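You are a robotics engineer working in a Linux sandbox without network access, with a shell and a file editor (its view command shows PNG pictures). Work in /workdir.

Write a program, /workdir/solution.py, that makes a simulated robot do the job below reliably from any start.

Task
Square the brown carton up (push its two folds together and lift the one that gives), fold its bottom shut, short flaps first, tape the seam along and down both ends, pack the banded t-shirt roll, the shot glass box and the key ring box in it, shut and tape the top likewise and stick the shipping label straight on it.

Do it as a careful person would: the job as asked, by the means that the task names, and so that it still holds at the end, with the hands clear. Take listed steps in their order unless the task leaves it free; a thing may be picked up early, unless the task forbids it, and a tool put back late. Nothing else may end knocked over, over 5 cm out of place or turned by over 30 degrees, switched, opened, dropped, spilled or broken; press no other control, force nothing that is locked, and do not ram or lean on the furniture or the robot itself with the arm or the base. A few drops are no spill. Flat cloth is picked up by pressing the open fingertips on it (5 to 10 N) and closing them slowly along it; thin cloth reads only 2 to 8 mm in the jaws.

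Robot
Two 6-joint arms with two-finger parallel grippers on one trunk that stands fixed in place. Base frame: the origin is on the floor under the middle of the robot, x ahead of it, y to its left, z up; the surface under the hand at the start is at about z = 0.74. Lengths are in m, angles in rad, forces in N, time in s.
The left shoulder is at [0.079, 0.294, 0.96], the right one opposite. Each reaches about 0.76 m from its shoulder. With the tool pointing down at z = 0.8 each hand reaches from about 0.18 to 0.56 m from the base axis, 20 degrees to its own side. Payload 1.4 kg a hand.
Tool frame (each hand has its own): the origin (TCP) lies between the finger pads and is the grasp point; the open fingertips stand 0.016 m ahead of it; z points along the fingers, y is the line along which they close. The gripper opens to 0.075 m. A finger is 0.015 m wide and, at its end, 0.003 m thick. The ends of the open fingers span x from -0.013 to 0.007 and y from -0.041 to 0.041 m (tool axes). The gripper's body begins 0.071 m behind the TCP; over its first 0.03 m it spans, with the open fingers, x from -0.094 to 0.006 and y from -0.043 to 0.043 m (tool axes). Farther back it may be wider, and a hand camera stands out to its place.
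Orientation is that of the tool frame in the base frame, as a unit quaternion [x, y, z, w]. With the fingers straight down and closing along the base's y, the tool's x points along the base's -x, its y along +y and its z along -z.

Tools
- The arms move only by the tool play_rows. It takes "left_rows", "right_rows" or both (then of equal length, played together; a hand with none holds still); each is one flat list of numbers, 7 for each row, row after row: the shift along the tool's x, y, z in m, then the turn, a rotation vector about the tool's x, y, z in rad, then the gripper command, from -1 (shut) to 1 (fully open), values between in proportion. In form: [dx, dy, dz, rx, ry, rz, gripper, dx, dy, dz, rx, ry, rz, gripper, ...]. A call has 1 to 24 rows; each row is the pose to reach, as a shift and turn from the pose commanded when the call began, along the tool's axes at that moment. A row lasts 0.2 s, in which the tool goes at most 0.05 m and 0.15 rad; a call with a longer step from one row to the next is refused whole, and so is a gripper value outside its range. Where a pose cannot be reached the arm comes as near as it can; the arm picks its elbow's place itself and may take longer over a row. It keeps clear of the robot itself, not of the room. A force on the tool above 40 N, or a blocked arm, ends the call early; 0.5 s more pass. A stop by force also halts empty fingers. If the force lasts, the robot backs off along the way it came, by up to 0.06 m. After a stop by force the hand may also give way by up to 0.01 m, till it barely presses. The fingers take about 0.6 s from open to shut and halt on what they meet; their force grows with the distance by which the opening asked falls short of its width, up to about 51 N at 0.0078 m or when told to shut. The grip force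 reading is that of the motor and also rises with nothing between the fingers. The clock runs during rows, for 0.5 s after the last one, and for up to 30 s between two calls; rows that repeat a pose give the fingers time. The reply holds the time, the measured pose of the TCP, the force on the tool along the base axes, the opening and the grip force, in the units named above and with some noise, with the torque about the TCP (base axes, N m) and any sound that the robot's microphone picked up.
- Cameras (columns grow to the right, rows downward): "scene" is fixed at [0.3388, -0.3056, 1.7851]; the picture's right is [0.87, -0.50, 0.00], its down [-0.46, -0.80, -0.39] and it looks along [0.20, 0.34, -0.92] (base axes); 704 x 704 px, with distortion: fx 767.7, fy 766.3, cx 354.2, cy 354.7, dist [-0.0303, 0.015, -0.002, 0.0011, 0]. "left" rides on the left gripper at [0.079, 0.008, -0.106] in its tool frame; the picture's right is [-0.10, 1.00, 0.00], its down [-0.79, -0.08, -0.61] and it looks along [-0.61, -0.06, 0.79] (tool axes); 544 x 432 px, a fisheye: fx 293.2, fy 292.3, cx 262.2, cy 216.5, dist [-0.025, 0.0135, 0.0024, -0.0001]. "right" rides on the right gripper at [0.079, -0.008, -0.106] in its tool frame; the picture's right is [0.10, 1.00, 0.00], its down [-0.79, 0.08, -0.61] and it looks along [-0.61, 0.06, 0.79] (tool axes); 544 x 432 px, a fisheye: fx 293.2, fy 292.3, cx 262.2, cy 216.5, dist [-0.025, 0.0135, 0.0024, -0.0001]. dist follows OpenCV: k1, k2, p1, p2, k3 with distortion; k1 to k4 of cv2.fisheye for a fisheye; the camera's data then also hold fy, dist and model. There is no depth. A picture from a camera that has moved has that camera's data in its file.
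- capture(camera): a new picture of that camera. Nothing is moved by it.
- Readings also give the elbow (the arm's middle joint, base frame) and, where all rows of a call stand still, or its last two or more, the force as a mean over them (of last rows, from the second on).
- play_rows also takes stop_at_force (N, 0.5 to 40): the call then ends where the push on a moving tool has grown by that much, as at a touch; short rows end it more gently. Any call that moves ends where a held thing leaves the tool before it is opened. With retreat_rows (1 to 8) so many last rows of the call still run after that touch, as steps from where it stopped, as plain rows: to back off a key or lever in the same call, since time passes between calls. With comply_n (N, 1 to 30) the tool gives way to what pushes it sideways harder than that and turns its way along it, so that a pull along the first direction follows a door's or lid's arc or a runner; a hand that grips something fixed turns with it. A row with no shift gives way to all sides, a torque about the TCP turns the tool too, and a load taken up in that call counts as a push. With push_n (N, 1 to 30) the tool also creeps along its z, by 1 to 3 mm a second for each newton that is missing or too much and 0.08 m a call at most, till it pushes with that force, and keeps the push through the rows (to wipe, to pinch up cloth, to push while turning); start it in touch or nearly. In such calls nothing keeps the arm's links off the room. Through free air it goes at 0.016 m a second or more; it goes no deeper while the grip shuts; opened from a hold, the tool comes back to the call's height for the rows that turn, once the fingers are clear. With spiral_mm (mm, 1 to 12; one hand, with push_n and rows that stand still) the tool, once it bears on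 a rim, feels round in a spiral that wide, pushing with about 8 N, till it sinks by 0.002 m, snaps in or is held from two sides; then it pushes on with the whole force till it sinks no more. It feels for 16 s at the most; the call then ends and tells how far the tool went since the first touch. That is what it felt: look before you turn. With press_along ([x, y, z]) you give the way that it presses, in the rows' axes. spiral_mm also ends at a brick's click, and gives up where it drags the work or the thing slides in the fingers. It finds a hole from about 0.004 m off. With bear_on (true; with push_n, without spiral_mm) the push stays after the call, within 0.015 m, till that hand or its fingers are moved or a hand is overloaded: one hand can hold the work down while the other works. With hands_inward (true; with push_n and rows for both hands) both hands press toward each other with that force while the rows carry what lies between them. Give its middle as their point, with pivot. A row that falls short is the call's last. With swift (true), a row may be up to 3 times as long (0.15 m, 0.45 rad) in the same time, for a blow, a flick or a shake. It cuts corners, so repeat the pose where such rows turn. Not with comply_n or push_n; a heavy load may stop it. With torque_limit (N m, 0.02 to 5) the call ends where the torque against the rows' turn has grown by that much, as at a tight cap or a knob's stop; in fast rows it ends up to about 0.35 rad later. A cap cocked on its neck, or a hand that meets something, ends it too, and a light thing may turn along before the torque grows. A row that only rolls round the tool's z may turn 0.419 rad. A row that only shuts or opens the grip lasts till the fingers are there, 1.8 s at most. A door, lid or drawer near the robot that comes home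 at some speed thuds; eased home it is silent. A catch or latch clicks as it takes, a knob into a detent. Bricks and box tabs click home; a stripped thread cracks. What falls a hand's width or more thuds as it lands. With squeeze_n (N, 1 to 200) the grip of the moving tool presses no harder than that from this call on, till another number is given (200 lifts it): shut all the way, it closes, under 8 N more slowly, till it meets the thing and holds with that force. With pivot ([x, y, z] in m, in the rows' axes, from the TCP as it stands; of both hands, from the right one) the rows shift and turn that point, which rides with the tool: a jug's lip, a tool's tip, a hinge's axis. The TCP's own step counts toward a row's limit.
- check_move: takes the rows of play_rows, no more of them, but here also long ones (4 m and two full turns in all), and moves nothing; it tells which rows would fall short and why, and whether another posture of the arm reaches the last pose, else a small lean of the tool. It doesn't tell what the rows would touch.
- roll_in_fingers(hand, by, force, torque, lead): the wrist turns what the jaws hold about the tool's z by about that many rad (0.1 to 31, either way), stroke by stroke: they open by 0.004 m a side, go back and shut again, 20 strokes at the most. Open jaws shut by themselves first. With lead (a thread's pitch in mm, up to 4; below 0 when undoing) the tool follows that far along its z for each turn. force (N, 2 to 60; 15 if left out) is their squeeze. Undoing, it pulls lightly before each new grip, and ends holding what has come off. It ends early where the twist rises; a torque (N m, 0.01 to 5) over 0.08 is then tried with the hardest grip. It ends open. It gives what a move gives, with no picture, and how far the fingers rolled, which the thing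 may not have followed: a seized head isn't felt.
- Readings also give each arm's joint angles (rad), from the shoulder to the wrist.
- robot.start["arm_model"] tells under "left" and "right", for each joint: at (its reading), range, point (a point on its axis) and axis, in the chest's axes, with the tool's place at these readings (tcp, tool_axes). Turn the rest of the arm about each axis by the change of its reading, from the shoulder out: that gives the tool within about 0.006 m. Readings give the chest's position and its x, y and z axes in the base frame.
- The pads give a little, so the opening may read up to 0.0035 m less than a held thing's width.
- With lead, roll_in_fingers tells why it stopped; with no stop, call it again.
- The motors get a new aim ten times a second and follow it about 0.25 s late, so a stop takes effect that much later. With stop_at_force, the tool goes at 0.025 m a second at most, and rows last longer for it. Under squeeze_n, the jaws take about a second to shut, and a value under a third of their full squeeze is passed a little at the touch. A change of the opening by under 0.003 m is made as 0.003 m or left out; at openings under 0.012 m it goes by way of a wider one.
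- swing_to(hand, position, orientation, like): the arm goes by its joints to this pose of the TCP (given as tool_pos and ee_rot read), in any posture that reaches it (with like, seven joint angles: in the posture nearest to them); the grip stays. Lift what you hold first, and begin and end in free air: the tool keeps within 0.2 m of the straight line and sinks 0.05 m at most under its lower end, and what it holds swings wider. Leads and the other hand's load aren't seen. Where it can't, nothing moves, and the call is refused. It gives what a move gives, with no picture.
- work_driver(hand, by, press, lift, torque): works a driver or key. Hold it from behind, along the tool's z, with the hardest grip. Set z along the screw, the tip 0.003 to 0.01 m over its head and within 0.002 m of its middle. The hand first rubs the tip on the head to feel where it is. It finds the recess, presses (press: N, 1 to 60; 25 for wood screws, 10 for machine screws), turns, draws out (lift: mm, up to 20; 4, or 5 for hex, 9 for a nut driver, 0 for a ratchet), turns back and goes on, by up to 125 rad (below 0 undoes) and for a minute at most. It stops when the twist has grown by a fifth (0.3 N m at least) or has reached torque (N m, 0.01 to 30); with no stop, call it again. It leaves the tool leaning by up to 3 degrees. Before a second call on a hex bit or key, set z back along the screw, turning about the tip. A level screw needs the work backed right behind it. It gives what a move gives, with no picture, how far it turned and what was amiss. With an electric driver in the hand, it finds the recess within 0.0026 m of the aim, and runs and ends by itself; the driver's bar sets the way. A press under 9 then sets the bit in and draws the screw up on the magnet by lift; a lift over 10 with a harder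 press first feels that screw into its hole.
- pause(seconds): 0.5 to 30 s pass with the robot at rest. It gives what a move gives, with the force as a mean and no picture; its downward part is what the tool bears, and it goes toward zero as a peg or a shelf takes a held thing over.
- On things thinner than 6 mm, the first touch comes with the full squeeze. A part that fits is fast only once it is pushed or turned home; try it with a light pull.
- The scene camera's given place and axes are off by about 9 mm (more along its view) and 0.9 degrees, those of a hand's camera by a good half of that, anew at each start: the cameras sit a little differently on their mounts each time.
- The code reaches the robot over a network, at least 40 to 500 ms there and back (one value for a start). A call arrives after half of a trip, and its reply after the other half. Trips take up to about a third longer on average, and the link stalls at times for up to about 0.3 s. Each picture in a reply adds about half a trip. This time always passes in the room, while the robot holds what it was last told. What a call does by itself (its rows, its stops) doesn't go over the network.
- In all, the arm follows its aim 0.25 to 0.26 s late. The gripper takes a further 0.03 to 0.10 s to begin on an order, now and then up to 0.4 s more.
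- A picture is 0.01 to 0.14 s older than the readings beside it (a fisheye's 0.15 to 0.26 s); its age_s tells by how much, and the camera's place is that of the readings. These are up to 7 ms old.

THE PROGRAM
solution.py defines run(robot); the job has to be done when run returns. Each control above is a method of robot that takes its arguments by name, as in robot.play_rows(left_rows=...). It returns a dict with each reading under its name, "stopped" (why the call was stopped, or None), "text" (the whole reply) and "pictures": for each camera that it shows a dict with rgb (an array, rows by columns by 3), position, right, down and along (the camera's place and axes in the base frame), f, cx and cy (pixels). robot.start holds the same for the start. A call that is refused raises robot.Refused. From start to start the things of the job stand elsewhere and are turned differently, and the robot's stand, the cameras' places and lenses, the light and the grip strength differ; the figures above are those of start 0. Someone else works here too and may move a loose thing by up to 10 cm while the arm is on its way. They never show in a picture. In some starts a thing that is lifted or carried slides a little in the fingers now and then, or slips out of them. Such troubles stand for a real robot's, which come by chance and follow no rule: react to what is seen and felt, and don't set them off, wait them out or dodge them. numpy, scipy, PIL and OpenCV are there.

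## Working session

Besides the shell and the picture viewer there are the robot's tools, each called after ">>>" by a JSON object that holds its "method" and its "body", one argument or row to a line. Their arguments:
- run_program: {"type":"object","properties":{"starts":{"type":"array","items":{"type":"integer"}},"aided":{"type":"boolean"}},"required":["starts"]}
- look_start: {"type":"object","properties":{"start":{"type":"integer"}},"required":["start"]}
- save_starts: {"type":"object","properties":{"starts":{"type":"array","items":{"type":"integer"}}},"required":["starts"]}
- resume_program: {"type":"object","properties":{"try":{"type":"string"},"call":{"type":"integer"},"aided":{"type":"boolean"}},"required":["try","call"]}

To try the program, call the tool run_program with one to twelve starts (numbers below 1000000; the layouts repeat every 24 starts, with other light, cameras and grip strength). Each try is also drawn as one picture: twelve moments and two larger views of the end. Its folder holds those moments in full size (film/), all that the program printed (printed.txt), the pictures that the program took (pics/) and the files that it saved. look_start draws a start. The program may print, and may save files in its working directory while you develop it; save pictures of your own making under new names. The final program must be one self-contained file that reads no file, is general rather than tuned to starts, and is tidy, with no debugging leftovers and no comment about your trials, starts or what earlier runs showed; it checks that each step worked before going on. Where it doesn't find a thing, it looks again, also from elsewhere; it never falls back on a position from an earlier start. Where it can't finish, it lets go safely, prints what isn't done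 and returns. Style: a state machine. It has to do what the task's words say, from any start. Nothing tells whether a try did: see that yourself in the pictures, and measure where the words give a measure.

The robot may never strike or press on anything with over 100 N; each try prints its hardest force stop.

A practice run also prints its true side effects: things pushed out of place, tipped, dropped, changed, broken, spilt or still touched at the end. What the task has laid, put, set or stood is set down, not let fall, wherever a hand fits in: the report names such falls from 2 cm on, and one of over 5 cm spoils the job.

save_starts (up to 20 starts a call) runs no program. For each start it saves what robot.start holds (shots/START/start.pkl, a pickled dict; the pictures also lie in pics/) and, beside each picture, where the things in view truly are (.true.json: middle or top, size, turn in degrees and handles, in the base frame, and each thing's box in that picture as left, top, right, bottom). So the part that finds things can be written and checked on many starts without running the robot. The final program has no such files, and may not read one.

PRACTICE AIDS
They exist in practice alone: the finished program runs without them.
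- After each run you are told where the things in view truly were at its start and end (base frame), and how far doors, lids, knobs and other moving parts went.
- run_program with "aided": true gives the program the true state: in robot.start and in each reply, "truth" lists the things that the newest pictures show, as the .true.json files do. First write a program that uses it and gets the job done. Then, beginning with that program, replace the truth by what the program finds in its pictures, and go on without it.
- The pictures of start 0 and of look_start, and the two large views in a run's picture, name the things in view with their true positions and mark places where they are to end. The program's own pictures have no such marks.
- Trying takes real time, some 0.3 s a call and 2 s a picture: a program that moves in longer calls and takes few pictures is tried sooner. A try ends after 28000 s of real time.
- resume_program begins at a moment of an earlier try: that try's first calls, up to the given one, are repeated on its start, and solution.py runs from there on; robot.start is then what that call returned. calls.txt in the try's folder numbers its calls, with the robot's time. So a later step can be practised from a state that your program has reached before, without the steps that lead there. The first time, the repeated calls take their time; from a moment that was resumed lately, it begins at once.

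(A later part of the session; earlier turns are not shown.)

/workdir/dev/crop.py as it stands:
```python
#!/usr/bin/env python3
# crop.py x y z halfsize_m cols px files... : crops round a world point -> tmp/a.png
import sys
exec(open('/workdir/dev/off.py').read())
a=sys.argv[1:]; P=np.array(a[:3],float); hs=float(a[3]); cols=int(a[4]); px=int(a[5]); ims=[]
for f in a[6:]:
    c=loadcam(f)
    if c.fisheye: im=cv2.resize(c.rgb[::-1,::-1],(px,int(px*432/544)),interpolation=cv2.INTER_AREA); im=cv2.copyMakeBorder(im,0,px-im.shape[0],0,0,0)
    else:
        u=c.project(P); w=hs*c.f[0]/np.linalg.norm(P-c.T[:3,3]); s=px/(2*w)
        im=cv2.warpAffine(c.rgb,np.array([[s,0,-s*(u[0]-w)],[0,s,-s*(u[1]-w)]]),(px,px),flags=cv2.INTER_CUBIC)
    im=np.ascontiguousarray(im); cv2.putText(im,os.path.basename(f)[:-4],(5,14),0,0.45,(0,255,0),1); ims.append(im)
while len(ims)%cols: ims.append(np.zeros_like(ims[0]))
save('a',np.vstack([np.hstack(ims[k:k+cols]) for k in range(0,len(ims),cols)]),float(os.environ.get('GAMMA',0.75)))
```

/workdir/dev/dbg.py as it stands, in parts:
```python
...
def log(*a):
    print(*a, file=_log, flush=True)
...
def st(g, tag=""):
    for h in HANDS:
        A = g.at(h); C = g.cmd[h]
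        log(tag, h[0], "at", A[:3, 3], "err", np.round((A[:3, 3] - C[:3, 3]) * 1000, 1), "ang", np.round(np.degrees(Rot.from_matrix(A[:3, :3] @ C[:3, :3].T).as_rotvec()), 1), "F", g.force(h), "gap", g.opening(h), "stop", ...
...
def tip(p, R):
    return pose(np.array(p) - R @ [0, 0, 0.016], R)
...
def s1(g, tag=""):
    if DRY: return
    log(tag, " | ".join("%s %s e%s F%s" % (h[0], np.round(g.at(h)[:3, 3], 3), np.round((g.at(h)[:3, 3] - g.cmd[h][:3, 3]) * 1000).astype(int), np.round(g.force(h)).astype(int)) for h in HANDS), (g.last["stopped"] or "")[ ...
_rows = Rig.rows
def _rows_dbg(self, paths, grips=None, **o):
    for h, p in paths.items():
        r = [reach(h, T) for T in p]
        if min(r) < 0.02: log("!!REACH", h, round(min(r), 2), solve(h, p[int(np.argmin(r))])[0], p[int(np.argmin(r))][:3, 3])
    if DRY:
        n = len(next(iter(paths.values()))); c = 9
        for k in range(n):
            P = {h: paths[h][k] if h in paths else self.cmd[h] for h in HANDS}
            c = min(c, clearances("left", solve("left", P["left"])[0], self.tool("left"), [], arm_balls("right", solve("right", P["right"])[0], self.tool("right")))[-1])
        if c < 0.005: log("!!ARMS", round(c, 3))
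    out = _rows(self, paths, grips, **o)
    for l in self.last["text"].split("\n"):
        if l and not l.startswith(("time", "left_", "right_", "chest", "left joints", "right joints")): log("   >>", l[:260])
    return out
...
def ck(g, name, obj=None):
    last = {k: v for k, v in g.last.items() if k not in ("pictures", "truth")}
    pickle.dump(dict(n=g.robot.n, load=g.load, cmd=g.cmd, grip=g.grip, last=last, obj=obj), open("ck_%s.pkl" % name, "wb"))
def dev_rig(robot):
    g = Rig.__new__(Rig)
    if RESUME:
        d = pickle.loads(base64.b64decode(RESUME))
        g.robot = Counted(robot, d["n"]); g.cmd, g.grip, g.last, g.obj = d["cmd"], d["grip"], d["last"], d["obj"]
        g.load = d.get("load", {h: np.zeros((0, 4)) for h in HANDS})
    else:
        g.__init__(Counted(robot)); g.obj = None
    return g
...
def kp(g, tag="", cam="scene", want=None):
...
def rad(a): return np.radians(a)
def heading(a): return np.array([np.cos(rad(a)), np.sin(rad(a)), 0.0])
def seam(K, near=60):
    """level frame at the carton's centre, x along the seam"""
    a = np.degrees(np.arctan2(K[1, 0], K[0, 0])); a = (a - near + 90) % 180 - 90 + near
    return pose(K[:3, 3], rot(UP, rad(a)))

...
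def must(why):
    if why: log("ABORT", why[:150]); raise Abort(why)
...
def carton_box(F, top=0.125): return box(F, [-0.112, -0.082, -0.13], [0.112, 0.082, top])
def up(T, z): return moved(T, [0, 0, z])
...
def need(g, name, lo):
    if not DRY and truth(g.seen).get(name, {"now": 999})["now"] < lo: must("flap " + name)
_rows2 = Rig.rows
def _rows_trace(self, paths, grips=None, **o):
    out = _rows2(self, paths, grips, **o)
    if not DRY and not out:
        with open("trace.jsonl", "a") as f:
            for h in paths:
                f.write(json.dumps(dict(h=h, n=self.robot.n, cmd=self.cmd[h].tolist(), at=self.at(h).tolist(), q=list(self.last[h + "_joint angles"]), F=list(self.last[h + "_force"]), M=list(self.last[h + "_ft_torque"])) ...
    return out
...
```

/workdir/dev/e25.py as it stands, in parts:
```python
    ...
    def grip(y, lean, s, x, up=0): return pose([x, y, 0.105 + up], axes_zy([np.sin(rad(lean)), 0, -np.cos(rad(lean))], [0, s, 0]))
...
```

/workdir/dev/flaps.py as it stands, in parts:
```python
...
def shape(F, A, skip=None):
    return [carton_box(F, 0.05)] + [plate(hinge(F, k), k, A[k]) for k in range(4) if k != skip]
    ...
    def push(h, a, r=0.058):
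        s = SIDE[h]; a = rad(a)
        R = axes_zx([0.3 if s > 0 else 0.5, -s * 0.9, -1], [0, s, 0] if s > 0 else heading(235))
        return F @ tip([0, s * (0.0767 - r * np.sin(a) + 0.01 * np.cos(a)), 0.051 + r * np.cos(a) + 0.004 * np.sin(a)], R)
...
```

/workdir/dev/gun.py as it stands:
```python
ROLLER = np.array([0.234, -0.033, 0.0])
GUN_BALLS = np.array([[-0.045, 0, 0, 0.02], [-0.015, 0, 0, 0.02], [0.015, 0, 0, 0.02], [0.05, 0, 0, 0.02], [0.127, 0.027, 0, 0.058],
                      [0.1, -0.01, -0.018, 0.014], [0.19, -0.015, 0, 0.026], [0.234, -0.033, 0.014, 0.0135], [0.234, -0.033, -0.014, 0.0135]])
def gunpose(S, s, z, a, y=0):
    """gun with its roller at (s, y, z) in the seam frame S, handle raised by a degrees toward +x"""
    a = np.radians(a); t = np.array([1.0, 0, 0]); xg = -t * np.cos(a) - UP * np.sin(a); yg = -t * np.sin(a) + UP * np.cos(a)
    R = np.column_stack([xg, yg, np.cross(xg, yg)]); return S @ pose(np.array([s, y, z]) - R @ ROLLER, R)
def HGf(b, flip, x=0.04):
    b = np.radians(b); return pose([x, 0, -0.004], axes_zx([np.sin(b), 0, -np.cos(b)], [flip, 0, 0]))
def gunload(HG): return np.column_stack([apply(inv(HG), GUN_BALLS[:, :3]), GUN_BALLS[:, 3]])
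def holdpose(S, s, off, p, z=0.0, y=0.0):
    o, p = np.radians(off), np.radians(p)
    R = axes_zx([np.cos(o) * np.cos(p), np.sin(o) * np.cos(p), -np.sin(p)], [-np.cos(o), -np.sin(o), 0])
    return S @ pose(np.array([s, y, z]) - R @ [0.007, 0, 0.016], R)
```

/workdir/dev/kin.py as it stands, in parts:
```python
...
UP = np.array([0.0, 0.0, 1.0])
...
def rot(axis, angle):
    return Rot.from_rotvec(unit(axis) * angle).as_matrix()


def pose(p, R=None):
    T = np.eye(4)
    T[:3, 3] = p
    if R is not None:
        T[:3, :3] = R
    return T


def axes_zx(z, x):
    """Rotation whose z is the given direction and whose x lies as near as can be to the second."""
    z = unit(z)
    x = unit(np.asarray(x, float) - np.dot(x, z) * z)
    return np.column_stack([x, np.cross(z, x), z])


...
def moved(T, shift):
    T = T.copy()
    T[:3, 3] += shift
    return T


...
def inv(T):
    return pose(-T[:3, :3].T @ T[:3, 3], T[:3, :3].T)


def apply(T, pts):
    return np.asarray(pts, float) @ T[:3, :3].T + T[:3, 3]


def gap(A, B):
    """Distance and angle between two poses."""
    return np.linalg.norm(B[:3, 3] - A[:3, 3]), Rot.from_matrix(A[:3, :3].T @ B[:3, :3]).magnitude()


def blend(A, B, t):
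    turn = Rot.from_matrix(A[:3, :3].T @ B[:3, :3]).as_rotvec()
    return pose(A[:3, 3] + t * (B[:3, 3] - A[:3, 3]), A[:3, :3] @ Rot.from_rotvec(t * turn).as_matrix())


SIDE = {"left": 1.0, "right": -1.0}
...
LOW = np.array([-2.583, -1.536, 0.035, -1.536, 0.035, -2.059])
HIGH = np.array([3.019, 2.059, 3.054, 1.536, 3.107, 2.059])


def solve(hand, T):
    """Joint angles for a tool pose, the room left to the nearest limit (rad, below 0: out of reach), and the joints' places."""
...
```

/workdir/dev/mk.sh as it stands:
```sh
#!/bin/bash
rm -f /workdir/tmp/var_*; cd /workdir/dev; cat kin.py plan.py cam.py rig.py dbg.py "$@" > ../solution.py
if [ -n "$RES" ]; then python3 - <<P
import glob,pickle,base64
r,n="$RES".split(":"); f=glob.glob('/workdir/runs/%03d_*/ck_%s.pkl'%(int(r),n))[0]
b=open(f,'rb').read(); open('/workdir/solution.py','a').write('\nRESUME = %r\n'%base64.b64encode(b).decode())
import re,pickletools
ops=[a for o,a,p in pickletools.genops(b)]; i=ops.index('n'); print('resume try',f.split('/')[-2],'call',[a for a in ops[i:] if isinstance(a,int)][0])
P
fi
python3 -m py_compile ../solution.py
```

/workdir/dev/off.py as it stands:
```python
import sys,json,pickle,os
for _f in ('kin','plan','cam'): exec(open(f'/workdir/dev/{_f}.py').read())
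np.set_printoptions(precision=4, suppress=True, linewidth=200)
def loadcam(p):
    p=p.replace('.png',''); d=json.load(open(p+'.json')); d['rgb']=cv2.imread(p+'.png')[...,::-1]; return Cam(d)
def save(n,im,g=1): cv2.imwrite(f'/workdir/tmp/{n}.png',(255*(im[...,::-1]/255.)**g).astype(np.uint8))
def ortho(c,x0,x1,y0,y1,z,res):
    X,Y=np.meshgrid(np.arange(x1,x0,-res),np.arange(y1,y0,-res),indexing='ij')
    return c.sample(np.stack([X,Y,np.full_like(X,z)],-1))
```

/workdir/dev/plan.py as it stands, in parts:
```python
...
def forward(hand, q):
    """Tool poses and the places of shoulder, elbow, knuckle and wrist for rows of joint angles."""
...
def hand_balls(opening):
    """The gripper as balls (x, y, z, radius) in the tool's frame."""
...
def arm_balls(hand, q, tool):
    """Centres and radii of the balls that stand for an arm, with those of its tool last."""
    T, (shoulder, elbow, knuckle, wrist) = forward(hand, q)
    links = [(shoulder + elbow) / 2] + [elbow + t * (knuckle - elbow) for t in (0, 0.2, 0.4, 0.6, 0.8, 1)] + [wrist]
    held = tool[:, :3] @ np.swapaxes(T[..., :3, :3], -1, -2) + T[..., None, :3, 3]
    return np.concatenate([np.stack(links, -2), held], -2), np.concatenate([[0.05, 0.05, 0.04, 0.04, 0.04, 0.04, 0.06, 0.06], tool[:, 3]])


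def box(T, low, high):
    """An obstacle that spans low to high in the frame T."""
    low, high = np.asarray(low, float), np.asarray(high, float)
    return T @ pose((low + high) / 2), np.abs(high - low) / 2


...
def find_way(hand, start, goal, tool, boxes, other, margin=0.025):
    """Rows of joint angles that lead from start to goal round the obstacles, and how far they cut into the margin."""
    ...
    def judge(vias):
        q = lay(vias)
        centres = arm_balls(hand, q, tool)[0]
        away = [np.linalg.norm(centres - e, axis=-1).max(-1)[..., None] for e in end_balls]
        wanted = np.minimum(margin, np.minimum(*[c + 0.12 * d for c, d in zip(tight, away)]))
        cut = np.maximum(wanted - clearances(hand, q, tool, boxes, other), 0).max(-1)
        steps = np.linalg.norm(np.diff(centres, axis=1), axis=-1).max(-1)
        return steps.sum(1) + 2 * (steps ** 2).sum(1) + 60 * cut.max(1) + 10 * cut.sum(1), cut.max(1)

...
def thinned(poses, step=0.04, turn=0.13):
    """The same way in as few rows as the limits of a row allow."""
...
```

View /workdir/tmp/a.png

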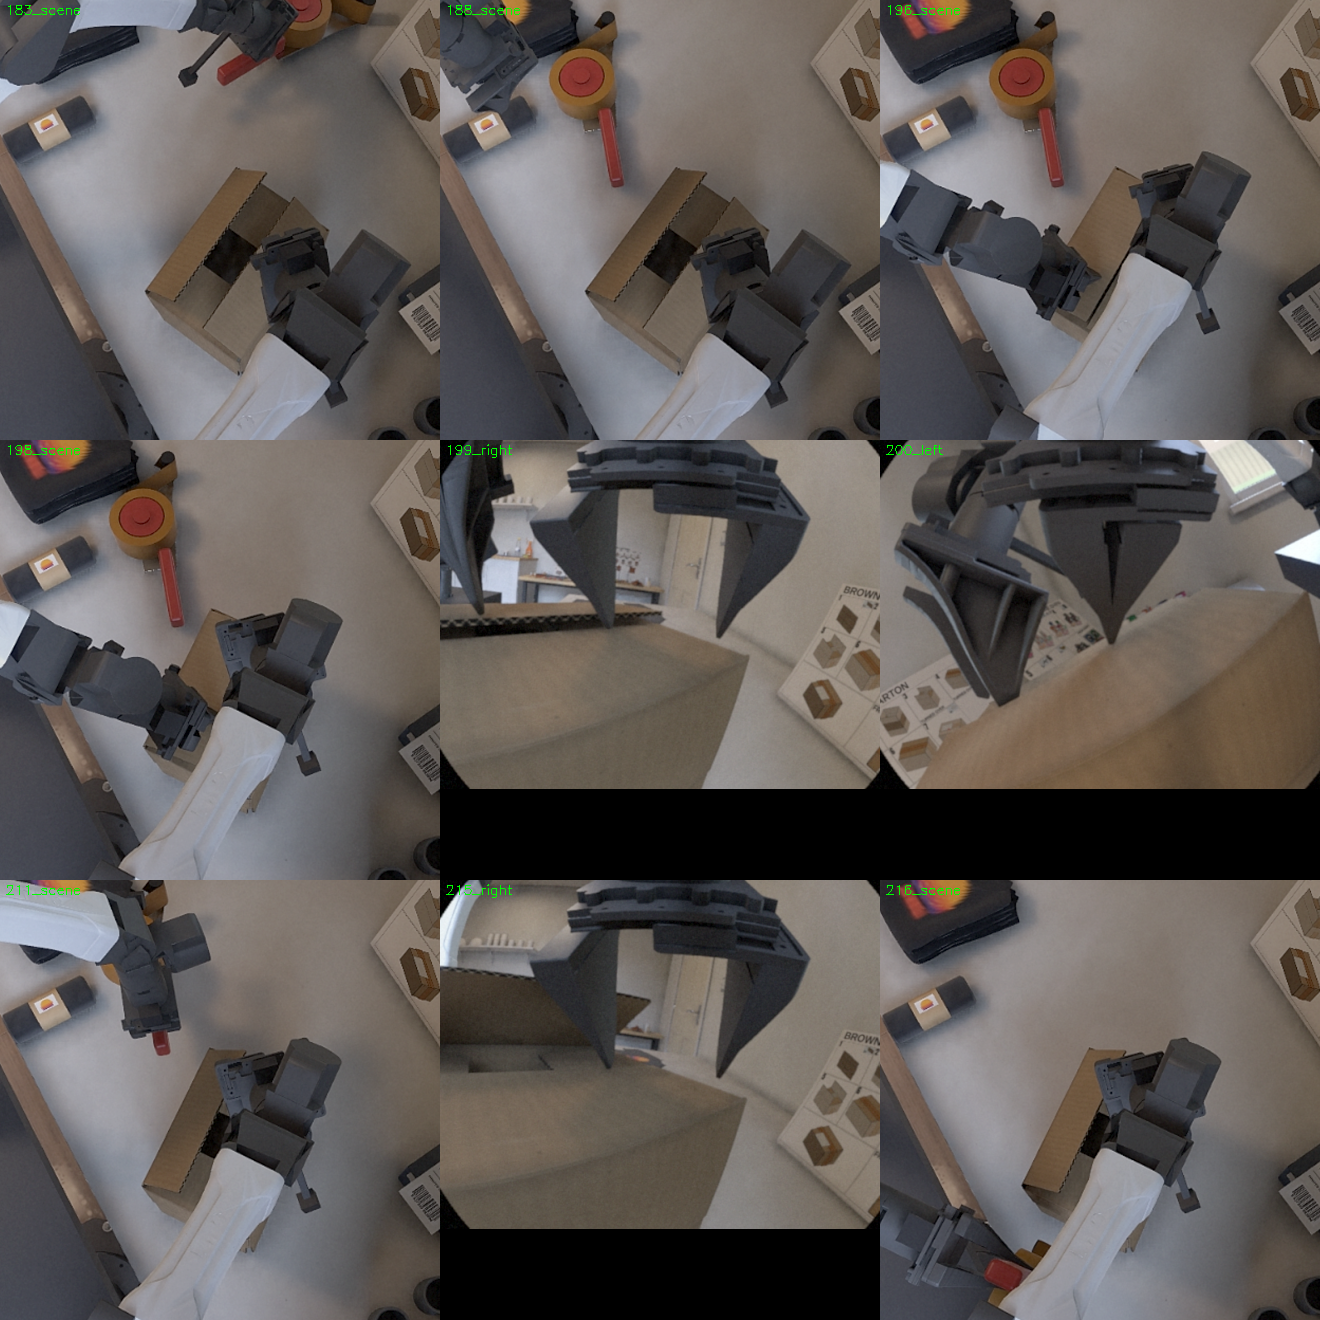

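```bash
cd /workdir; cat > tmp/fitk.py <<'E'
import sys,glob
exec(open('/workdir/dev/off.py').read())
def jac(h,q):
    T0=forward(h,q)[0]; J=np.zeros((6,6))
    for i in range(6):
        d=np.zeros(6); d[i]=1e-5; T=forward(h,q+d)[0]
        J[:3,i]=(T[:3,3]-T0[:3,3])/1e-5; J[3:,i]=Rot.from_matrix(T[:3,:3]@T0[:3,:3].T).as_rotvec()/1e-5
    return J
D=[];TAU=[]
for f in sys.argv[1:]:
  for l in open(f):
    r=json.loads(l); h=r['h']; qc=solve(h,np.array(r['cmd']))[0]; qa=solve(h,np.array(r['at']))[0]
    tau=jac(h,qa).T@np.r_[r['F'],r['M']]
    D.append(qa-qc); TAU.append(tau)
    if len(sys.argv)==2: print(r['n'],h[0],np.round((qa-qc)*1000),np.round(tau,2), np.round((np.delete(r['q'],2)-qa)*1000))
D=np.array(D);TAU=np.array(TAU)
for i in range(6): print(i,np.polyfit(D[:,i],TAU[:,i],1),np.corrcoef(D[:,i],TAU[:,i])[0,1])
E
python3 tmp/fitk.py runs/046_start14/trace.jsonl
```

```text
137 l [  0. -10.  10.  -3.  -3.  -3.] [ 0.59  0.53  2.6   1.87 -0.17 -0.05] [-0.  0. -2. -0.  0.  3.]
138 l [ -0. -17.  23.  -7.  -1.   2.] [0.07 0.68 2.5  1.95 0.04 0.02] [-1. -1.  1. -3. -1.  0.]
140 l [ -0. -16.  18.  -8.   5.   2.] [0.04 0.24 0.48 0.37 0.02 0.03] [-1.  0. -1.  1. -2. -2.]
141 l [-1. 33. 26. 39. -1.  4.] [ 0.37  3.41  3.35  1.85 -0.17  0.07] [ 0. -1.  2. -2. -0. -0.]
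143 l [  0. -17.  -6.  14.  26.   0.] [-0.09 -0.55  0.66  0.78  0.55 -0.16] [-0. -1.  1. -1.  1. -0.]
144 l [  1. -12.  -7.  13.  17.   3.] [-0.08 -0.28  0.    0.17  0.24 -0.07] [ 0. -2.  1. -5. -1. -1.]
145 l [ 0.  6. -6.  4. 16.  2.] [ 0.06  0.46  0.18 -0.14 -0.03  0.07] [ 0. -0.  1. -1. -0. -3.]
146 l [ 8. -5. 10. -8.  9. 11.] [ 0.36 -0.07 -0.43 -0.36 -0.26  0.16] [ 1.  1. -0.  0.  1.  1.]
148 l [-0. -2. -2. -2.  1. -0.] [-0.15 -0.78 -0.75 -0.22  0.08 -0.  ] [-0. -0. -1. -0. -1.  0.]
149 r [ -3. -12.  12.  -3.  -4.  -4.] [-0.34 -0.48 -0.4  -0.17  0.   -0.1 ] [ 1. -1.  2. -2. -1.  2.]
150 l [-2. -9. -7. 10.  2. -8.] [-0.2  -0.4   0.33  0.41  0.17 -0.04] [ 1. -0.  1. -1.  3.  1.]
150 r [ -9.   2. -15.   3.  -2.  -5.] [-0.62 -1.66 -2.11 -1.28  0.13 -0.18] [ 0. -0. -1. -1.  2. -1.]
152 l [ -1. -22. -10.  -8.  11.  -8.] [ 0.16 -1.55 -1.54 -0.57  0.06 -0.1 ] [-0.  0. -1. -0.  1. -0.]
152 r [-11. -13. -19.   1.   3.  -6.] [-0.93 -3.31 -4.12 -2.39  0.16 -0.24] [-0.  0.  1. -0.  2.  1.]
154 l [ -0. -25. -16. -35.  13.  -7.] [ 0.57 -2.23 -2.38 -1.01 -0.09 -0.09] [-1.  1. -2.  2.  0. -0.]
154 r [ -6. -25. -28.  -2.   3.  -0.] [-0.96 -3.69 -3.02 -1.11  0.08 -0.11] [ 0.  1.  0. -0. -1. -1.]
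156 r [-16. -28. -12. -73.  12.  -4.] [-0.61 -1.75 -0.15  0.61 -0.05  0.2 ] [-1. -0. -1.  2. -1. -1.]
160 r [-15. -38. -33. -64.   8.   2.] [-1.83 -4.46 -4.01 -1.6   0.19 -0.17] [ 0. -1. -1.  0.  1. -1.]
161 l [ 2.  4.  1. -9.  5.  3.] [-0.14  0.13 -0.12 -0.19  0.07 -0.  ] [ 2.  1. -1.  1.  2. -0.]
163 l [ 1. -9.  7.  1. -1.  2.] [-0.06  0.24  0.91  0.66 -0.05  0.17] [ 0. -1.  1. -2. -0. -1.]
165 l [-2. -8.  6. -4. -3. -1.] [-0.06 -0.61 -0.64 -0.21  0.09 -0.03] [ 0.  0.  1. -2.  1. -1.]
166 l [-2. -8.  1.  6.  1. -1.] [ 0.24 -0.92 -0.56  0.05 -0.03 -0.  ] [-0.  1. -0.  1.  1. -1.]
168 l [ -6.  18.  22.  -2. -33.  -3.] [ 0.1   1.94  1.7   0.35 -0.55  0.08] [-0.  0. -1.  1.  0.  1.]
172 l [  5.  33.   2. 103.   2.  -4.] [-0.01  0.46  0.11  0.16 -0.1  -0.08] [ 1.  0. -0. -3.  1. -1.]
0 [72.0373  0.0204] 0.7593553894360542
1 [74.0448 -0.0614] 0.7451793212285163
2 [104.2226  -0.2044] 0.8525614525360432
3 [7.7492 0.0098] 0.2364280940911057
4 [12.5574 -0.0281] 0.6697698819068009
5 [12.2701 -0.0149] 0.4799480821712871
```

```bash
cd /workdir; cat > dev/rig.py <<'E'
HANDS = ("left", "right")
FINGERTIP = np.array([0.0, 0.0, 0.016])


class Rig:
    """The two arms, moved by absolute tool poses, with their give under loads and pushes allowed for."""

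    def __init__(self, robot):
        self.robot = robot
        self.last = robot.start
        self.cmd = {h: self.at(h) for h in HANDS}
        self.sent = dict(self.cmd)
        self.grip = {h: float(np.clip(self.last[h + "_finger_gap"] / 0.0375 - 1, -1, 1)) for h in HANDS}
        self.push = {h: np.zeros(3) for h in HANDS}
        self.load, self.weight, self.point = {}, {}, {}
        for h in HANDS:
            self.carry(h)

    def carry(self, hand, balls=np.zeros((0, 4)), weight=0.0, middle=FINGERTIP, point=FINGERTIP):
        """Tells what a hand holds: its shape, its weight, its centre of mass and the point that does the pushing."""
        self.load[hand], self.weight[hand], self.point[hand] = balls, (weight, middle), point

    def at(self, hand):
        return pose(self.last[hand + "_tool_pos"], Rot.from_quat(self.last[hand + "_ee_rot"]).as_matrix())

    def force(self, hand):
        return np.array(self.last[hand + "_force"])

    def opening(self, hand):
        return self.last[hand + "_finger_gap"]

    def aim(self, hand, T, push):
        """The pose to ask for so that the tool is at T while it bears its load and exerts the push."""
        weight, middle = self.weight[hand]
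        if not weight and not push.any():
            return T
        q = solve(hand, T)[0]
        near = forward(hand, q + np.vstack([np.zeros(6), 1e-5 * np.eye(6)]))[0]
        work = (near @ [*middle, 1])[:, 2] * weight + (near @ [*self.point[hand], 1])[:, :3] @ push
        return T @ inv(near[0]) @ forward(hand, q + (work[1:] - work[0]) / 1e-5 / STIFFNESS)[0]

    def rows(self, paths, grips=None, pushes=None, **options):
        """Plays equally long lists of poses; returns why it was stopped, or None."""
        count = len(next(iter(paths.values())))
        grips = {h: (grips or {}).get(h, [self.grip[h]] * count) for h in paths}
        pushes = {h: (pushes or {}).get(h, [self.push[h]] * count) for h in paths}
        table, before = [], dict(self.sent)
        for k in range(count):
            aims = {h: self.aim(h, paths[h][k], pushes[h][k]) for h in paths}
            n = int(max(max(d / 0.049, a / 0.148) for d, a in (gap(before[h], aims[h]) for h in paths))) + 1
            table += [{h: (blend(before[h], aims[h], (i + 1) / n), float(grips[h][k])) for h in paths} for i in range(n)]
            before = aims
        for part in np.array_split(np.arange(len(table)), -(-len(table) // 24)):
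            args = {}
            for h in paths:
                back, flat = inv(self.sent[h]), []
                for k in part:
                    self.sent[h], self.grip[h] = table[k][h]
                    D = back @ self.sent[h]
                    flat += [*D[:3, 3], *Rot.from_matrix(D[:3, :3]).as_rotvec(), self.grip[h]]
                args[h + "_rows"] = [round(float(v), 6) for v in flat]
            self.last = self.robot.play_rows(**args, **options)
            why = self.last["stopped"] or ("out of reach" if "out of reach" in self.last["text"] else None)
            if why:
                for h in paths:
                    self.cmd[h], self.sent[h], self.push[h] = self.at(h), self.at(h), np.zeros(3)
                return why
        for h in paths:
            self.cmd[h], self.push[h] = paths[h][-1], pushes[h][-1]
        return None

    def go(self, step=0.04, turn=0.14, hold=0, jaws=None, push=None, **kw):
        """Moves the named hands through their lists of poses together, at most `step` m and `turn` rad a row.

        `push` gives for a hand the force to exert at each of its poses, or one force for all."""
        ways = {h: kw.pop(h) for h in HANDS if kw.get(h) is not None}
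        kw = {k: v for k, v in kw.items() if k not in HANDS}
        ways = {h: [w] if isinstance(w, np.ndarray) else list(w) for h, w in ways.items()}
        for h, width in (jaws or {}).items():
            self.grip[h] = float(np.clip(width / 0.0375 - 1, -1, 1))
        for h in [*(jaws or {}), *(push or {})]:
            ways.setdefault(h, [self.cmd[h]])
        legs = max(len(w) for w in ways.values())
        ways = {h: [self.cmd[h]] + w + [w[-1]] * (legs - len(w)) for h, w in ways.items()}
        forces = {h: [self.push[h], *np.broadcast_to(np.asarray((push or {}).get(h, self.push[h]), float), (legs, 3))] for h in ways}
        paths, pushes = {h: [] for h in ways}, {h: [] for h in ways}
        for k in range(legs):
            gaps = [gap(w[k], w[k + 1]) for w in ways.values()]
            change = max(np.linalg.norm(f[k + 1] - f[k]) for f in forces.values())
            n = max(1, int(np.ceil(max(change / 3, *(max(d / step, a / turn) for d, a in gaps)) - 1e-6)))
            for h, w in ways.items():
                paths[h] += [blend(w[k], w[k + 1], (i + 1) / n) for i in range(n)]
                pushes[h] += [forces[h][k] + (i + 1) / n * (forces[h][k + 1] - forces[h][k]) for i in range(n)]
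        return self.rows({h: p + [p[-1]] * hold for h, p in paths.items()}, None, {h: p + [p[-1]] * hold for h, p in pushes.items()}, **kw)

    def picture(self, camera):
        reply = self.robot.capture(camera=camera)
        self.seen = reply
        return reply["pictures"][camera]

    def tool(self, hand):
        """The balls of a gripper, as it is told to stand, and of what it holds."""
        return np.vstack([hand_balls(max(self.opening(hand), (self.grip[hand] + 1) * 0.0375)), self.load[hand]])

    def other_arm(self, hand):
        other = HANDS[hand == "left"]
        return arm_balls(other, solve(other, self.cmd[other])[0], self.tool(other))

    def travel(self, hand, goal, boxes, width=None, margin=0.025, **options):
        """Takes one hand to a pose through free air."""
        if width is not None:
            self.grip[hand] = float(np.clip(width / 0.0375 - 1, -1, 1))
        q, cut = find_way(hand, self.cmd[hand], goal, self.tool(hand), boxes, self.other_arm(hand), margin)
        if cut > 0.004: log("!!CUT", hand, round(cut, 3))
        if cut > 0.7 * margin:
            return "no free way"
        self.push[hand] = np.zeros(3)
        way = [self.cmd[hand], *forward(hand, q[1:-1])[0], goal]
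        return self.rows({hand: thinned(way, **options)})
E
python3 - <<'E'
import re
p='/workdir/dev/kin.py'; s=open(p).read()
s=s.replace("HIGH = np.array([3.019, 2.059, 3.054, 1.536, 3.107, 2.059])\n","HIGH = np.array([3.019, 2.059, 3.054, 1.536, 3.107, 2.059])\nSTIFFNESS = np.array([80.0, 80.0, 80.0, 10.0, 10.0, 10.0])\n")
open(p,'w').write(s)
p='/workdir/dev/plan.py'; s=open(p).read()
s=s.replace("""        steps = np.linalg.norm(np.diff(centres""","""        ahead = (centres[..., 7, :2] - [0.06, 0.3 * SIDE[hand]]) * np.stack([np.cos(q[..., 0]), -SIDE[hand] * np.sin(q[..., 0])], -1)
        cut = np.maximum(cut, 0.07 - ahead.sum(-1))
        steps = np.linalg.norm(np.diff(centres""")
open(p,'w').write(s)
p='/workdir/dev/dbg.py'; s=open(p).read()
s=s.replace("def _rows_dbg(self, paths, grips=None, **o):","def _rows_dbg(self, paths, grips=None, pushes=None, **o):").replace("_rows(self, paths, grips, **o)","_rows(self, paths, grips, pushes, **o)")
s=s.replace("def _rows_trace(self, paths, grips=None, **o):","def _rows_trace(self, paths, grips=None, pushes=None, **o):").replace("_rows2(self, paths, grips, **o)","_rows2(self, paths, grips, pushes, **o)").replace("cmd=self.cmd[h].tolist()","cmd=self.sent[h].tolist()")
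s=s.replace("load=g.load, cmd=g.cmd,","load=g.load, sent=g.sent, push=g.push, weight=g.weight, point=g.point, cmd=g.cmd,")
s=s.replace("""        g.load = d.get("load", {h: np.zeros((0, 4)) for h in HANDS})""","""        g.load = d.get("load", {h: np.zeros((0, 4)) for h in HANDS}); g.sent = d.get("sent", dict(g.cmd)); g.push = d.get("push", {h: np.zeros(3) for h in HANDS})
        g.weight = d.get("weight", {h: (0.0, FINGERTIP) for h in HANDS}); g.point = d.get("point", {h: FINGERTIP for h in HANDS})""")
open(p,'w').write(s)
E
cat >> dev/gun.py <<'E'
def gb(G): return [box(G, [-0.06, -0.012, -0.03], [0.06, 0.012, 0.02]), box(G, [0.07, -0.045, -0.03], [0.25, 0.08, 0.03])]
ROLL = [box(pose([0.27, 0.389, 0.76]), [-0.075, -0.03, -0.02], [0.075, 0.03, 0.02])]
G2 = pose([0.42, 0.25, 0.769], rot(UP, rad(70))); HB = HGf(0, 1, 0.04)
def carry_gun(g, HG): g.carry("left", gunload(HG), 3.8, apply(inv(HG), [0.115, 0.01, 0]), apply(inv(HG), ROLLER))
E
cat > dev/e29.py <<'E'
def shut_long(g, F, A, s0=0.04, off=50, p=55, w=0.07):
    def spot(h, a, s, r=0.06):
        e = SIDE[h]; a = rad(a)
        return np.array([s, e * (0.0767 - r * np.sin(a) + 0.004 * np.cos(a)), 0.051 + r * np.cos(a) + 0.002 * np.sin(a)])
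    RL = axes_zx([0.4, -0.9, -1], [0, 1, 0]); across = heading(off + 90)
    def L(a): return F @ tip(spot("left", a, -0.045), RL)
    def R(a):
        pr = spot("right", a, s0 + 0.027, 0.056) + across * w / 2
        return holdpose(F, pr[0], off, p, pr[2], pr[1])
    def f(h, a, n): return F[:3, :3] @ [0, -SIDE[h] * np.cos(rad(a)) * 0.6, -1] * n
    must(g.travel("left", moved(L(A[1] - 15), F[:3, 1] * 0.01), shape(F, A), 0.0, 0.015))
    must(g.travel("right", up(R(A[3] - 10), 0.02), shape(F, A), w, 0.015)); kp(g, "pre")
    for seq in (((40, 35, 0, 0), (50, 45, 0.5, 0), (60, 50, 1.5, 0.5), (70, 55, 2.5, 1), (80, 60, 4, 2), (90, 65, 6, 2.5)), ((90, 75, 7, 4), (90, 85, 7, 6), (90, 90, 7, 8))):
        must(g.go(left=[L(k[0]) for k in seq], right=[R(k[1]) for k in seq], push=dict(left=[f("left", k[0], k[2]) for k in seq], right=[f("right", k[1], k[3]) for k in seq]), step=0.008)); s1(g, seq[-1]); kp(g)
    g.picture("right")
    g.go(push=dict(left=[0, 0, 0], right=[0, 0, -14])); g.go(left=up(L(85), 0.05)); s1(g, "left off")
    return seam(kp(g, "held"), 25)
def run(robot):
    g = dev_rig(robot); F = g.obj; A = [95, 45, 95, 45]; B = shape(F, A)
    F = shut_long(g, F, A); S = up(F, 0.053); ck(g, "held", F); need(g, "front bottom flap", 75)
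    must(g.travel("left", up(G2 @ HB, 0.06), [carton_box(F, 0.06)] + gb(G2) + ROLL, 0.06)); kp(g)
    must(g.go(left=G2 @ HB, step=0.02)); g.go(jaws={"left": 0}, hold=5); log(g.opening("left")); s1(g, "held")
    carry_gun(g, HB); must(g.go(left=up(G2 @ HB, 0.08), step=0.02)); st(g, "lifted"); kp(g); ck(g, "lifted", F)
    must(g.travel("left", gunpose(S, -0.15, -0.04, 90) @ HB, [carton_box(F, 0.055)] + ROLL, None, 0.02)); st(g, "pre"); g.picture("left"); g.picture("right"); kp(g); ck(g, "pre", F)
E
RES=46:gun dev/mk.sh gun.py flaps.py e29.py; dev/dry | cut -c1-200
```

```text
resume try 046_start14 call 147
!!ARMS -0.002
0.0
lifted l at [0.4337 0.2876 0.765 ] err [  0.   0. -80.] ang [ 0.  0. -0.] F [0 0 0] gap 0.0 stop 
lifted r at [0.4434 0.0092 0.9364] err [0. 0. 0.] ang [ 0.  0. -0.] F [0 0 0] gap 0.07 stop 
!!REACH left 0.01 [ 0.5479 -0.9001  2.3438  0.0158  1.4095  0.7178] [0.2739 0.1047 1.2077]
pre l at [0.4337 0.2876 0.845 ] err [ 189.7  373.5 -228.3] ang [ 91.8   3.8 -34.9] F [0 0 0] gap 0.0 stop 
pre r at [0.4434 0.0092 0.9364] err [0. 0. 0.] ang [ 0.  0. -0.] F [0 0 0] gap 0.07 stop 
```

```bash
cd /workdir; sed -i 's/spot("left", a, -0.045)/spot("left", a, -0.055)/' dev/e29.py; sed -i 's/T=s.g.cmd\[h\]/T=s.g.sent[h]/' dev/dry; RES=46:gun dev/mk.sh gun.py flaps.py e29.py; dev/dry | grep '!!'
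```

```text
resume try 046_start14 call 147
!!REACH left 0.01 [ 0.5479 -0.9001  2.3438  0.0158  1.4095  0.7178] [0.2739 0.1047 1.2077]
```

>>> {"method": "resume_program", "body": {
  "try": "046_start14",
  "call": 147,
  "aided": true
}}

```text
start 14: the program crashed; ended at 310 s after 11 calls; force stops 0; side effects: carton back bottom is still touched; carton front bottom is still touched; picture: runs/047_start14/film.png
truly, at the start (base frame, m): banded t-shirt roll middle [0.453, 0.375, 0.76], turned 15.0 degrees; brown carton inside top [0.418, 0.173, 0.818], turned -88.0 degrees; shot glass box middle [0.525, -0.192, 0.762], turned -73.0 degrees; key ring box middle [0.381, -0.274, 0.753], turned 40.0 degrees; shipping label middle [0.641, -0.197, 0.815], turned -86.0 degrees; brown carton left bottom flap middle [0.377, 0.202, 0.748], turned to 0.0 degrees (shut 90.0, open 0.0); brown carton front bottom flap middle [0.374, 0.172, 0.742], turned to 0.0 degrees (shut 90.0, open 0.0); brown carton left wall middle [0.462, 0.205, 0.748], turned to 2.0 degrees (shut 90.0, open 0.0); silicone wrap middle [0.472, -0.398, 0.772], turned -90.0 degrees; silicone wrap middle [0.472, -0.315, 0.772], turned -90.0 degrees; brown carton back bottom flap middle [0.38, 0.022, 0.751], turned to 0.0 degrees (shut 90.0, open 0.0); brown carton left top flap middle [0.547, 0.208, 0.748], turned to 0.0 degrees (shut 90.0, open 0.0); brown carton front top flap middle [0.552, 0.178, 0.742], turned to 0.0 degrees (shut 90.0, open 0.0); brown carton right bottom flap middle [0.385, -0.008, 0.744], turned to -0.0 degrees (shut 90.0, open 0.0); brown carton back wall middle [0.468, 0.025, 0.751], turned to 178.0 degrees (shut 90.0, open 0.0); silicone wrap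 middle [0.555, -0.398, 0.772], turned -90.0 degrees
truly, at the end (base frame, m): brown carton middle [0.374, 0.07, 0.866], turned -152.0 degrees; banded t-shirt roll middle [0.27, 0.389, 0.76], turned 0.0 degrees; shot glass box middle [0.253, -0.342, 0.762], turned -179.0 degrees; key ring box middle [0.248, -0.418, 0.753], turned 1.0 degrees; shipping label middle [0.641, -0.197, 0.815], turned -86.0 degrees; brown carton back bottom flap middle [0.425, -0.041, 0.939], turned to 55.3 degrees (shut 90.0, open 0.0); brown carton front bottom flap middle [0.391, 0.038, 0.93], turned to 69.4 degrees (shut 90.0, open 0.0); brown carton right bottom flap middle [0.347, -0.033, 0.91], turned to 95.2 degrees (shut 90.0, open 0.0); brown carton back wall middle [0.44, -0.069, 0.866], turned to 92.6 degrees (shut 90.0, open 0.0); brown carton right wall middle [0.312, -0.05, 0.866], turned to 87.4 degrees (shut 90.0, open 0.0); brown carton back top flap middle [0.441, -0.071, 0.778], turned to -3.5 degrees (shut 90.0, open 0.0); brown carton front top flap middle [0.375, 0.067, 0.778], turned to 4.8 degrees (shut 90.0, open 0.0); brown carton right top flap middle [0.312, -0.05, 0.781], turned to -0.0 degrees (shut 90.0, open 0.0); label feeder middle [0.667, -0.195, 0.777], turned -86.0 degrees; silicone wrap middle [0.472, -0.315, 0.772], turned -90.0 degrees; silicone wrap middle [0.555, -0.315, 0.772], turned -90.0 degrees
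truly, parts that move: brown carton left bottom flap turns from 90 (shut) to 0 (open) degrees: 0 at the start, 0 to 94.8 on the way, 94.8 at the end; brown carton front bottom flap turns from 90 (shut) to 0 (open) degrees: 0 at the start, 0 to 70.4 on the way, 69.4 at the end; brown carton left wall turns from 90 (shut) to 0 (open) degrees: 2 at the start, 2 to 87.4 on the way, 87.4 at the end; brown carton back bottom flap turns from 90 (shut) to 0 (open) degrees: 0 at the start, 0 to 55.8 on the way, 55.3 at the end; brown carton left top flap turns from 90 (shut) to 0 (open) degrees: 0 at the start, 0 to 0 on the way, 0 at the end; brown carton front top flap turns from 90 (shut) to 0 (open) degrees: 0 at the start, -0.5 to 4.8 on the way, 4.8 at the end; brown carton right bottom flap turns from 90 (shut) to 0 (open) degrees: -0 at the start, -0 to 95.2 on the way, 95.2 at the end; brown carton back wall turns from 90 (shut) to 0 (open) degrees: 178 at the start, 92.6 to 178 on the way, 92.6 at the end
Traceback (most recent call last):
  File "solution.py", line 637, in run
    F = shut_long(g, F, A); S = up(F, 0.053); ck(g, "held", F); need(g, "front bottom flap", 75)
                                                                ~~~~^^^^^^^^^^^^^^^^^^^^^^^^^^^^
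  File "solution.py", line 540, in need
    if not DRY and truth(g.seen).get(name, {"now": 999})["now"] < lo: must("flap " + name)
                                                                      ~~~~^^^^^^^^^^^^^^^^
  File "solution.py", line 524, in must
    if why: log("ABORT", why[:150]); raise Abort(why)
                                     ^^^^^^^^^^^^^^^^
<run_path>.Abort: flap front bottom flap
```

```bash
cd /workdir; dev/show; ls $(dev/last)pics | grep png | tr '\n' ' '
```

```text
/workdir/runs/047_start14/
pre #150 t=298 backB=47 backT=2 backwall=93 frontB=42 rightB=95 rightwall=87 | c [ 0.409 -0.006  0.866] x [0.91 0.41 0.  ] z [ 0. -0. -1.]
(90, 65, 6, 2.5) l [ 0.343 -0.005  0.943] e[ 0  1 12] F[-3  4 11] | r [ 0.454 -0.013  0.953] e[  8 -16  -7] F[-1 -5  0] 
 #152 t=302 backB=55 backT=2 backwall=93 frontB=70 rightB=95 rightwall=87 | c [ 0.411 -0.007  0.866] x [ 0.9   0.44 -0.  ] z [-0.  0. -1.]
(90, 90, 7, 8) l [ 0.344 -0.004  0.941] e[ 1  2 11] F[-3  3 12] | r [ 0.453 -0.014  0.95 ] e[ 10 -24  14] F[ 4 -2 16] 
 #154 t=305 backB=56 backT=2 backwall=93 frontB=70 rightB=95 rightwall=87 | c [ 0.41  -0.006  0.866] x [0.9  0.44 0.  ] z [ 0.  0. -1.]
left off l [ 0.344 -0.004  0.981] e[ 1  1 -5] F[ 0  0 -2] | r [ 0.449 -0.009  0.948] e[  6 -18  12] F[ 2 -3 19] 
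held #158 t=309 backB=55 backT=-3 backwall=93 frontB=70 frontT=5 rightB=95 rightwall=87 | c [ 0.407 -0.001  0.866] x [0.9  0.44 0.  ] z [ 0. -0. -1.]
ABORT flap front bottom flap
                                                                      ~~~~^^^^^^^^^^^^^^^^
  File "solution.py", line 524, in must
    if why: log("ABORT", why[:150]); raise Abort(why)
                                     ^^^^^^^^^^^^^^^^
<run_path>.Abort: flap front bottom flap
158 309.3 s capture
190_scene.png 193_scene.png 195_scene.png 197_scene.png 198_right.png 201_scene.png 
```

```bash
cd /workdir; R=$(dev/last)pics; dev/crop.py 0.41 0.0 0.92 0.18 3 440 $R/193_scene.png $R/197_scene.png $R/198_right.png
```

```text
(no output)
```

View /workdir/tmp/a.png

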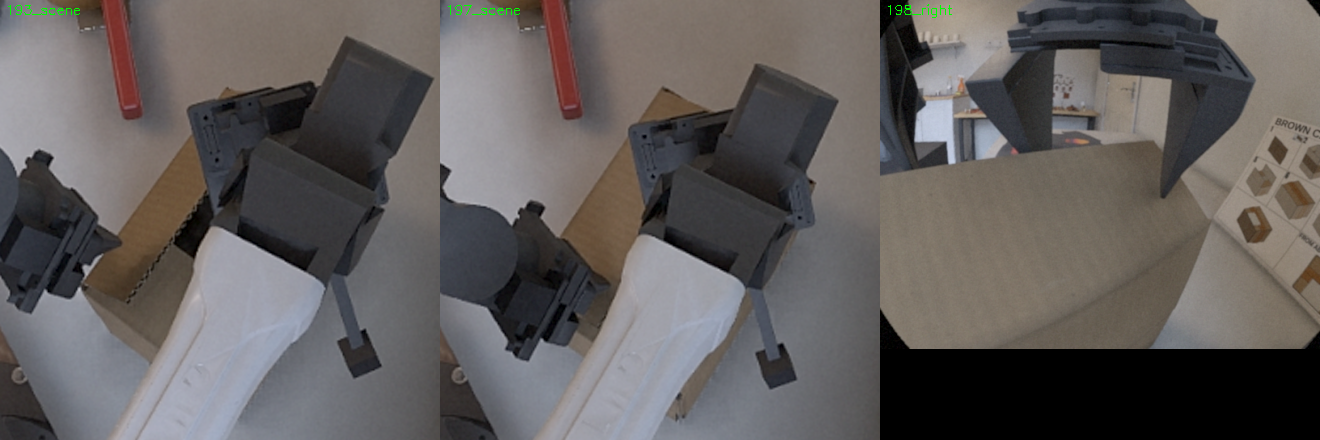

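```bash
cd /workdir; python3 - <<'E'
p='/workdir/dev/e29.py'; s=open(p).read()
a=s.index('    must(g.travel("right", up(R'); b=s.index('    g.picture("right")\n')
s=s[:a]+'''    must(g.travel("right", up(R(A[3] - 10), 0.04), shape(F, A), w, 0.015))
    seq = ((40, 0), (50, 1), (60, 2), (70, 3.5), (80, 5), (90, 7))
    must(g.go(left=[L(k[0]) for k in seq], push=dict(left=[f("left", *k) for k in seq]), step=0.008)); s1(g, "left"); F = seam(kp(g), 25)
    must(g.go(right=[R(k[0]) for k in seq], push=dict(right=[f("right", *k) for k in seq]), step=0.008)); s1(g, "right"); kp(g)
'''+s[b:]
s=s.replace("def run(robot):","def run(robot):\n    try: go(robot)\n    except Abort: pass\ndef go(robot):")
open(p,'w').write(s)
E
RES=46:gun dev/mk.sh gun.py flaps.py e29.py; dev/dry | grep '!!'
```

```text
resume try 046_start14 call 147
!!REACH left 0.01 [ 0.5479 -0.9001  2.3438  0.0158  1.4095  0.7178] [0.2739 0.1047 1.2077]
```

>>> {"method": "resume_program", "body": {
  "try": "046_start14",
  "call": 147,
  "aided": true
}}

```text
start 14: the program ran to its end; ended at 335 s after 21 calls; force stops 0; side effects: carton back bottom is still touched; carton front bottom is still touched; tape gun is still touched; picture: runs/048_start14/film.png
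truly, at the start (base frame, m): banded t-shirt roll middle [0.453, 0.375, 0.76], turned 15.0 degrees; brown carton inside top [0.418, 0.173, 0.818], turned -88.0 degrees; shot glass box middle [0.525, -0.192, 0.762], turned -73.0 degrees; key ring box middle [0.381, -0.274, 0.753], turned 40.0 degrees; shipping label middle [0.641, -0.197, 0.815], turned -86.0 degrees; brown carton left bottom flap middle [0.377, 0.202, 0.748], turned to 0.0 degrees (shut 90.0, open 0.0); brown carton front bottom flap middle [0.374, 0.172, 0.742], turned to 0.0 degrees (shut 90.0, open 0.0); brown carton left wall middle [0.462, 0.205, 0.748], turned to 2.0 degrees (shut 90.0, open 0.0); silicone wrap middle [0.472, -0.398, 0.772], turned -90.0 degrees; silicone wrap middle [0.472, -0.315, 0.772], turned -90.0 degrees; brown carton back bottom flap middle [0.38, 0.022, 0.751], turned to 0.0 degrees (shut 90.0, open 0.0); brown carton left top flap middle [0.547, 0.208, 0.748], turned to 0.0 degrees (shut 90.0, open 0.0); brown carton front top flap middle [0.552, 0.178, 0.742], turned to 0.0 degrees (shut 90.0, open 0.0); brown carton right bottom flap middle [0.385, -0.008, 0.744], turned to -0.0 degrees (shut 90.0, open 0.0); brown carton back wall middle [0.468, 0.025, 0.751], turned to 178.0 degrees (shut 90.0, open 0.0); silicone wrap middle [0.555, -0.398, 0.772], turned -90.0 degrees
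truly, at the end (base frame, m): brown carton middle [0.376, 0.068, 0.866], turned -154.0 degrees; banded t-shirt roll middle [0.27, 0.389, 0.76], turned 0.0 degrees; brown carton inside top [0.41, -0.001, 0.911], turned -154.0 degrees; shot glass box middle [0.253, -0.342, 0.762], turned -179.0 degrees; key ring box middle [0.248, -0.418, 0.753], turned 1.0 degrees; shipping label middle [0.641, -0.197, 0.815], turned -86.0 degrees; brown carton left bottom flap middle [0.468, 0.028, 0.91], turned to 94.8 degrees (shut 90.0, open 0.0); brown carton back bottom flap middle [0.421, -0.039, 0.917], turned to 89.5 degrees (shut 90.0, open 0.0); brown carton front bottom flap middle [0.393, 0.033, 0.917], turned to 90.4 degrees (shut 90.0, open 0.0); red tape gun middle [0.218, -0.101, 1.024], turned -47.0 degrees; brown carton left wall middle [0.503, 0.043, 0.866], turned to 87.4 degrees (shut 90.0, open 0.0); brown carton back wall middle [0.437, -0.073, 0.866], turned to 92.6 degrees (shut 90.0, open 0.0); brown carton right bottom flap middle [0.346, -0.034, 0.91], turned to 95.2 degrees (shut 90.0, open 0.0); brown carton right wall middle [0.311, -0.049, 0.866], turned to 87.4 degrees (shut 90.0, open 0.0); brown carton back top flap middle [0.437, -0.073, 0.778], turned to 0.3 degrees (shut 90.0, open 0.0); brown carton right top flap middle [0.311, -0.049, 0.781], turned to -0.0 degrees (shut 90.0, open 0.0)
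truly, parts that move: brown carton left bottom flap turns from 90 (shut) to 0 (open) degrees: 0 at the start, 0 to 94.8 on the way, 94.8 at the end; brown carton front bottom flap turns from 90 (shut) to 0 (open) degrees: 0 at the start, 0 to 90.4 on the way, 90.4 at the end; brown carton left wall turns from 90 (shut) to 0 (open) degrees: 2 at the start, 2 to 87.4 on the way, 87.4 at the end; brown carton back bottom flap turns from 90 (shut) to 0 (open) degrees: 0 at the start, 0 to 89.5 on the way, 89.5 at the end; brown carton left top flap turns from 90 (shut) to 0 (open) degrees: 0 at the start, 0 to 0 on the way, 0 at the end; brown carton front top flap turns from 90 (shut) to 0 (open) degrees: 0 at the start, -0.4 to 2.5 on the way, 2.1 at the end; brown carton right bottom flap turns from 90 (shut) to 0 (open) degrees: -0 at the start, -0 to 95.2 on the way, 95.2 at the end; brown carton back wall turns from 90 (shut) to 0 (open) degrees: 178 at the start, 92.6 to 178 on the way, 92.6 at the end
```

```bash
cd /workdir; dev/show; ls $(dev/last)pics | grep png | tr '\n' ' '
```

```text
/workdir/runs/048_start14/
left l [ 0.339 -0.002  0.924] e[-4  5 -7] F[ 1 -1  6] | r [ 0.454 -0.016  1.024] e[-1  0  3] F[1 0 1] 
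 #151 t=301 backB=47 backwall=93 frontB=90 frontT=2 rightB=95 rightwall=87 | c [ 0.407 -0.003  0.866] x [0.91 0.42 0.  ] z [ 0.  0. -1.]
right l [ 0.338 -0.002  0.923] e[-5  5 -7] F[1 0 6] | r [0.442 0.008 0.936] e[ 0 -4 -1] F[4 2 8] 
 #153 t=306 backB=89 backwall=93 frontB=90 leftB=95 leftwall=87 rightB=95 rightwall=87 | c [ 0.407 -0.004  0.866] x [ 0.91  0.42 -0.  ] z [-0. -0. -1.]
left off l [ 0.341 -0.001  0.981] e[ 0  2 -5] F[-2  3 -3] | r [0.441 0.007 0.934] e[-1 -5 -3] F[ 2 -1 15] 
held #157 t=310 backB=89 backwall=93 frontB=90 frontT=2 leftB=95 leftwall=87 rightB=95 rightwall=87 | c [ 0.407 -0.003  0.866] x [0.91 0.42 0.  ] z [ 0.  0. -1.]
 #159 t=315 backB=89 backwall=93 frontB=90 leftB=95 leftwall=87 rightB=95 rightwall=87 | c [ 0.407 -0.003  0.866] x [ 0.91  0.42 -0.  ] z [-0.  0. -1.]
0.0221
held l [0.436 0.286 0.768] e[ 2 -2  3] F[0 0 4] | r [0.441 0.007 0.934] e[-1 -5 -3] F[ 0  1 15] 
lifted l at [0.43   0.2873 0.8406] err [-3.7 -0.3 -4.4] ang [0.5 0.3 0. ] F [-1.3 -0.3 -6.8] gap 0.0218 stop 
lifted r at [0.441  0.0069 0.9335] err [-0.7 -5.3 -3.1] ang [-1.4  0.3 -0.1] F [ 1.2 -1.  14. ] gap 0.07 stop 
 #163 t=322 backB=89 backwall=93 frontB=90 leftB=95 leftwall=87 rightB=95 rightwall=87 | c [ 0.406 -0.003  0.866] x [ 0.91  0.42 -0.  ] z [-0. -0. -1.]
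pre l at [ 0.2446 -0.0865  1.0676] err [ 1.7 -2.5 -5.7] ang [0.8 0.4 0.1] F [1.4 1.4 0.6] gap 0.0218 stop 
pre r at [0.4409 0.007  0.9334] err [-0.8 -5.2 -3.2] ang [-1.2  0.3 -0.2] F [-0.2 -0.1 14.3] gap 0.07 stop 
 #168 t=333 backB=90 backwall=93 frontB=90 leftB=95 leftwall=87 rightB=95 rightwall=87 | c [ 0.407 -0.003  0.866] x [ 0.91  0.42 -0.  ] z [-0.   -0.01 -1.  ]
168 334.7 s capture
191_scene.png 195_scene.png 197_scene.png 198_right.png 201_scene.png 203_scene.png 207_scene.png 210_left.png 211_right.png 212_scene.png 
```

```bash
cd /workdir; R=$(dev/last)pics; dev/crop.py 0.33 -0.03 0.92 0.22 3 440 $R/212_scene.png $R/210_left.png $R/211_right.png
```

```text
(no output)
```

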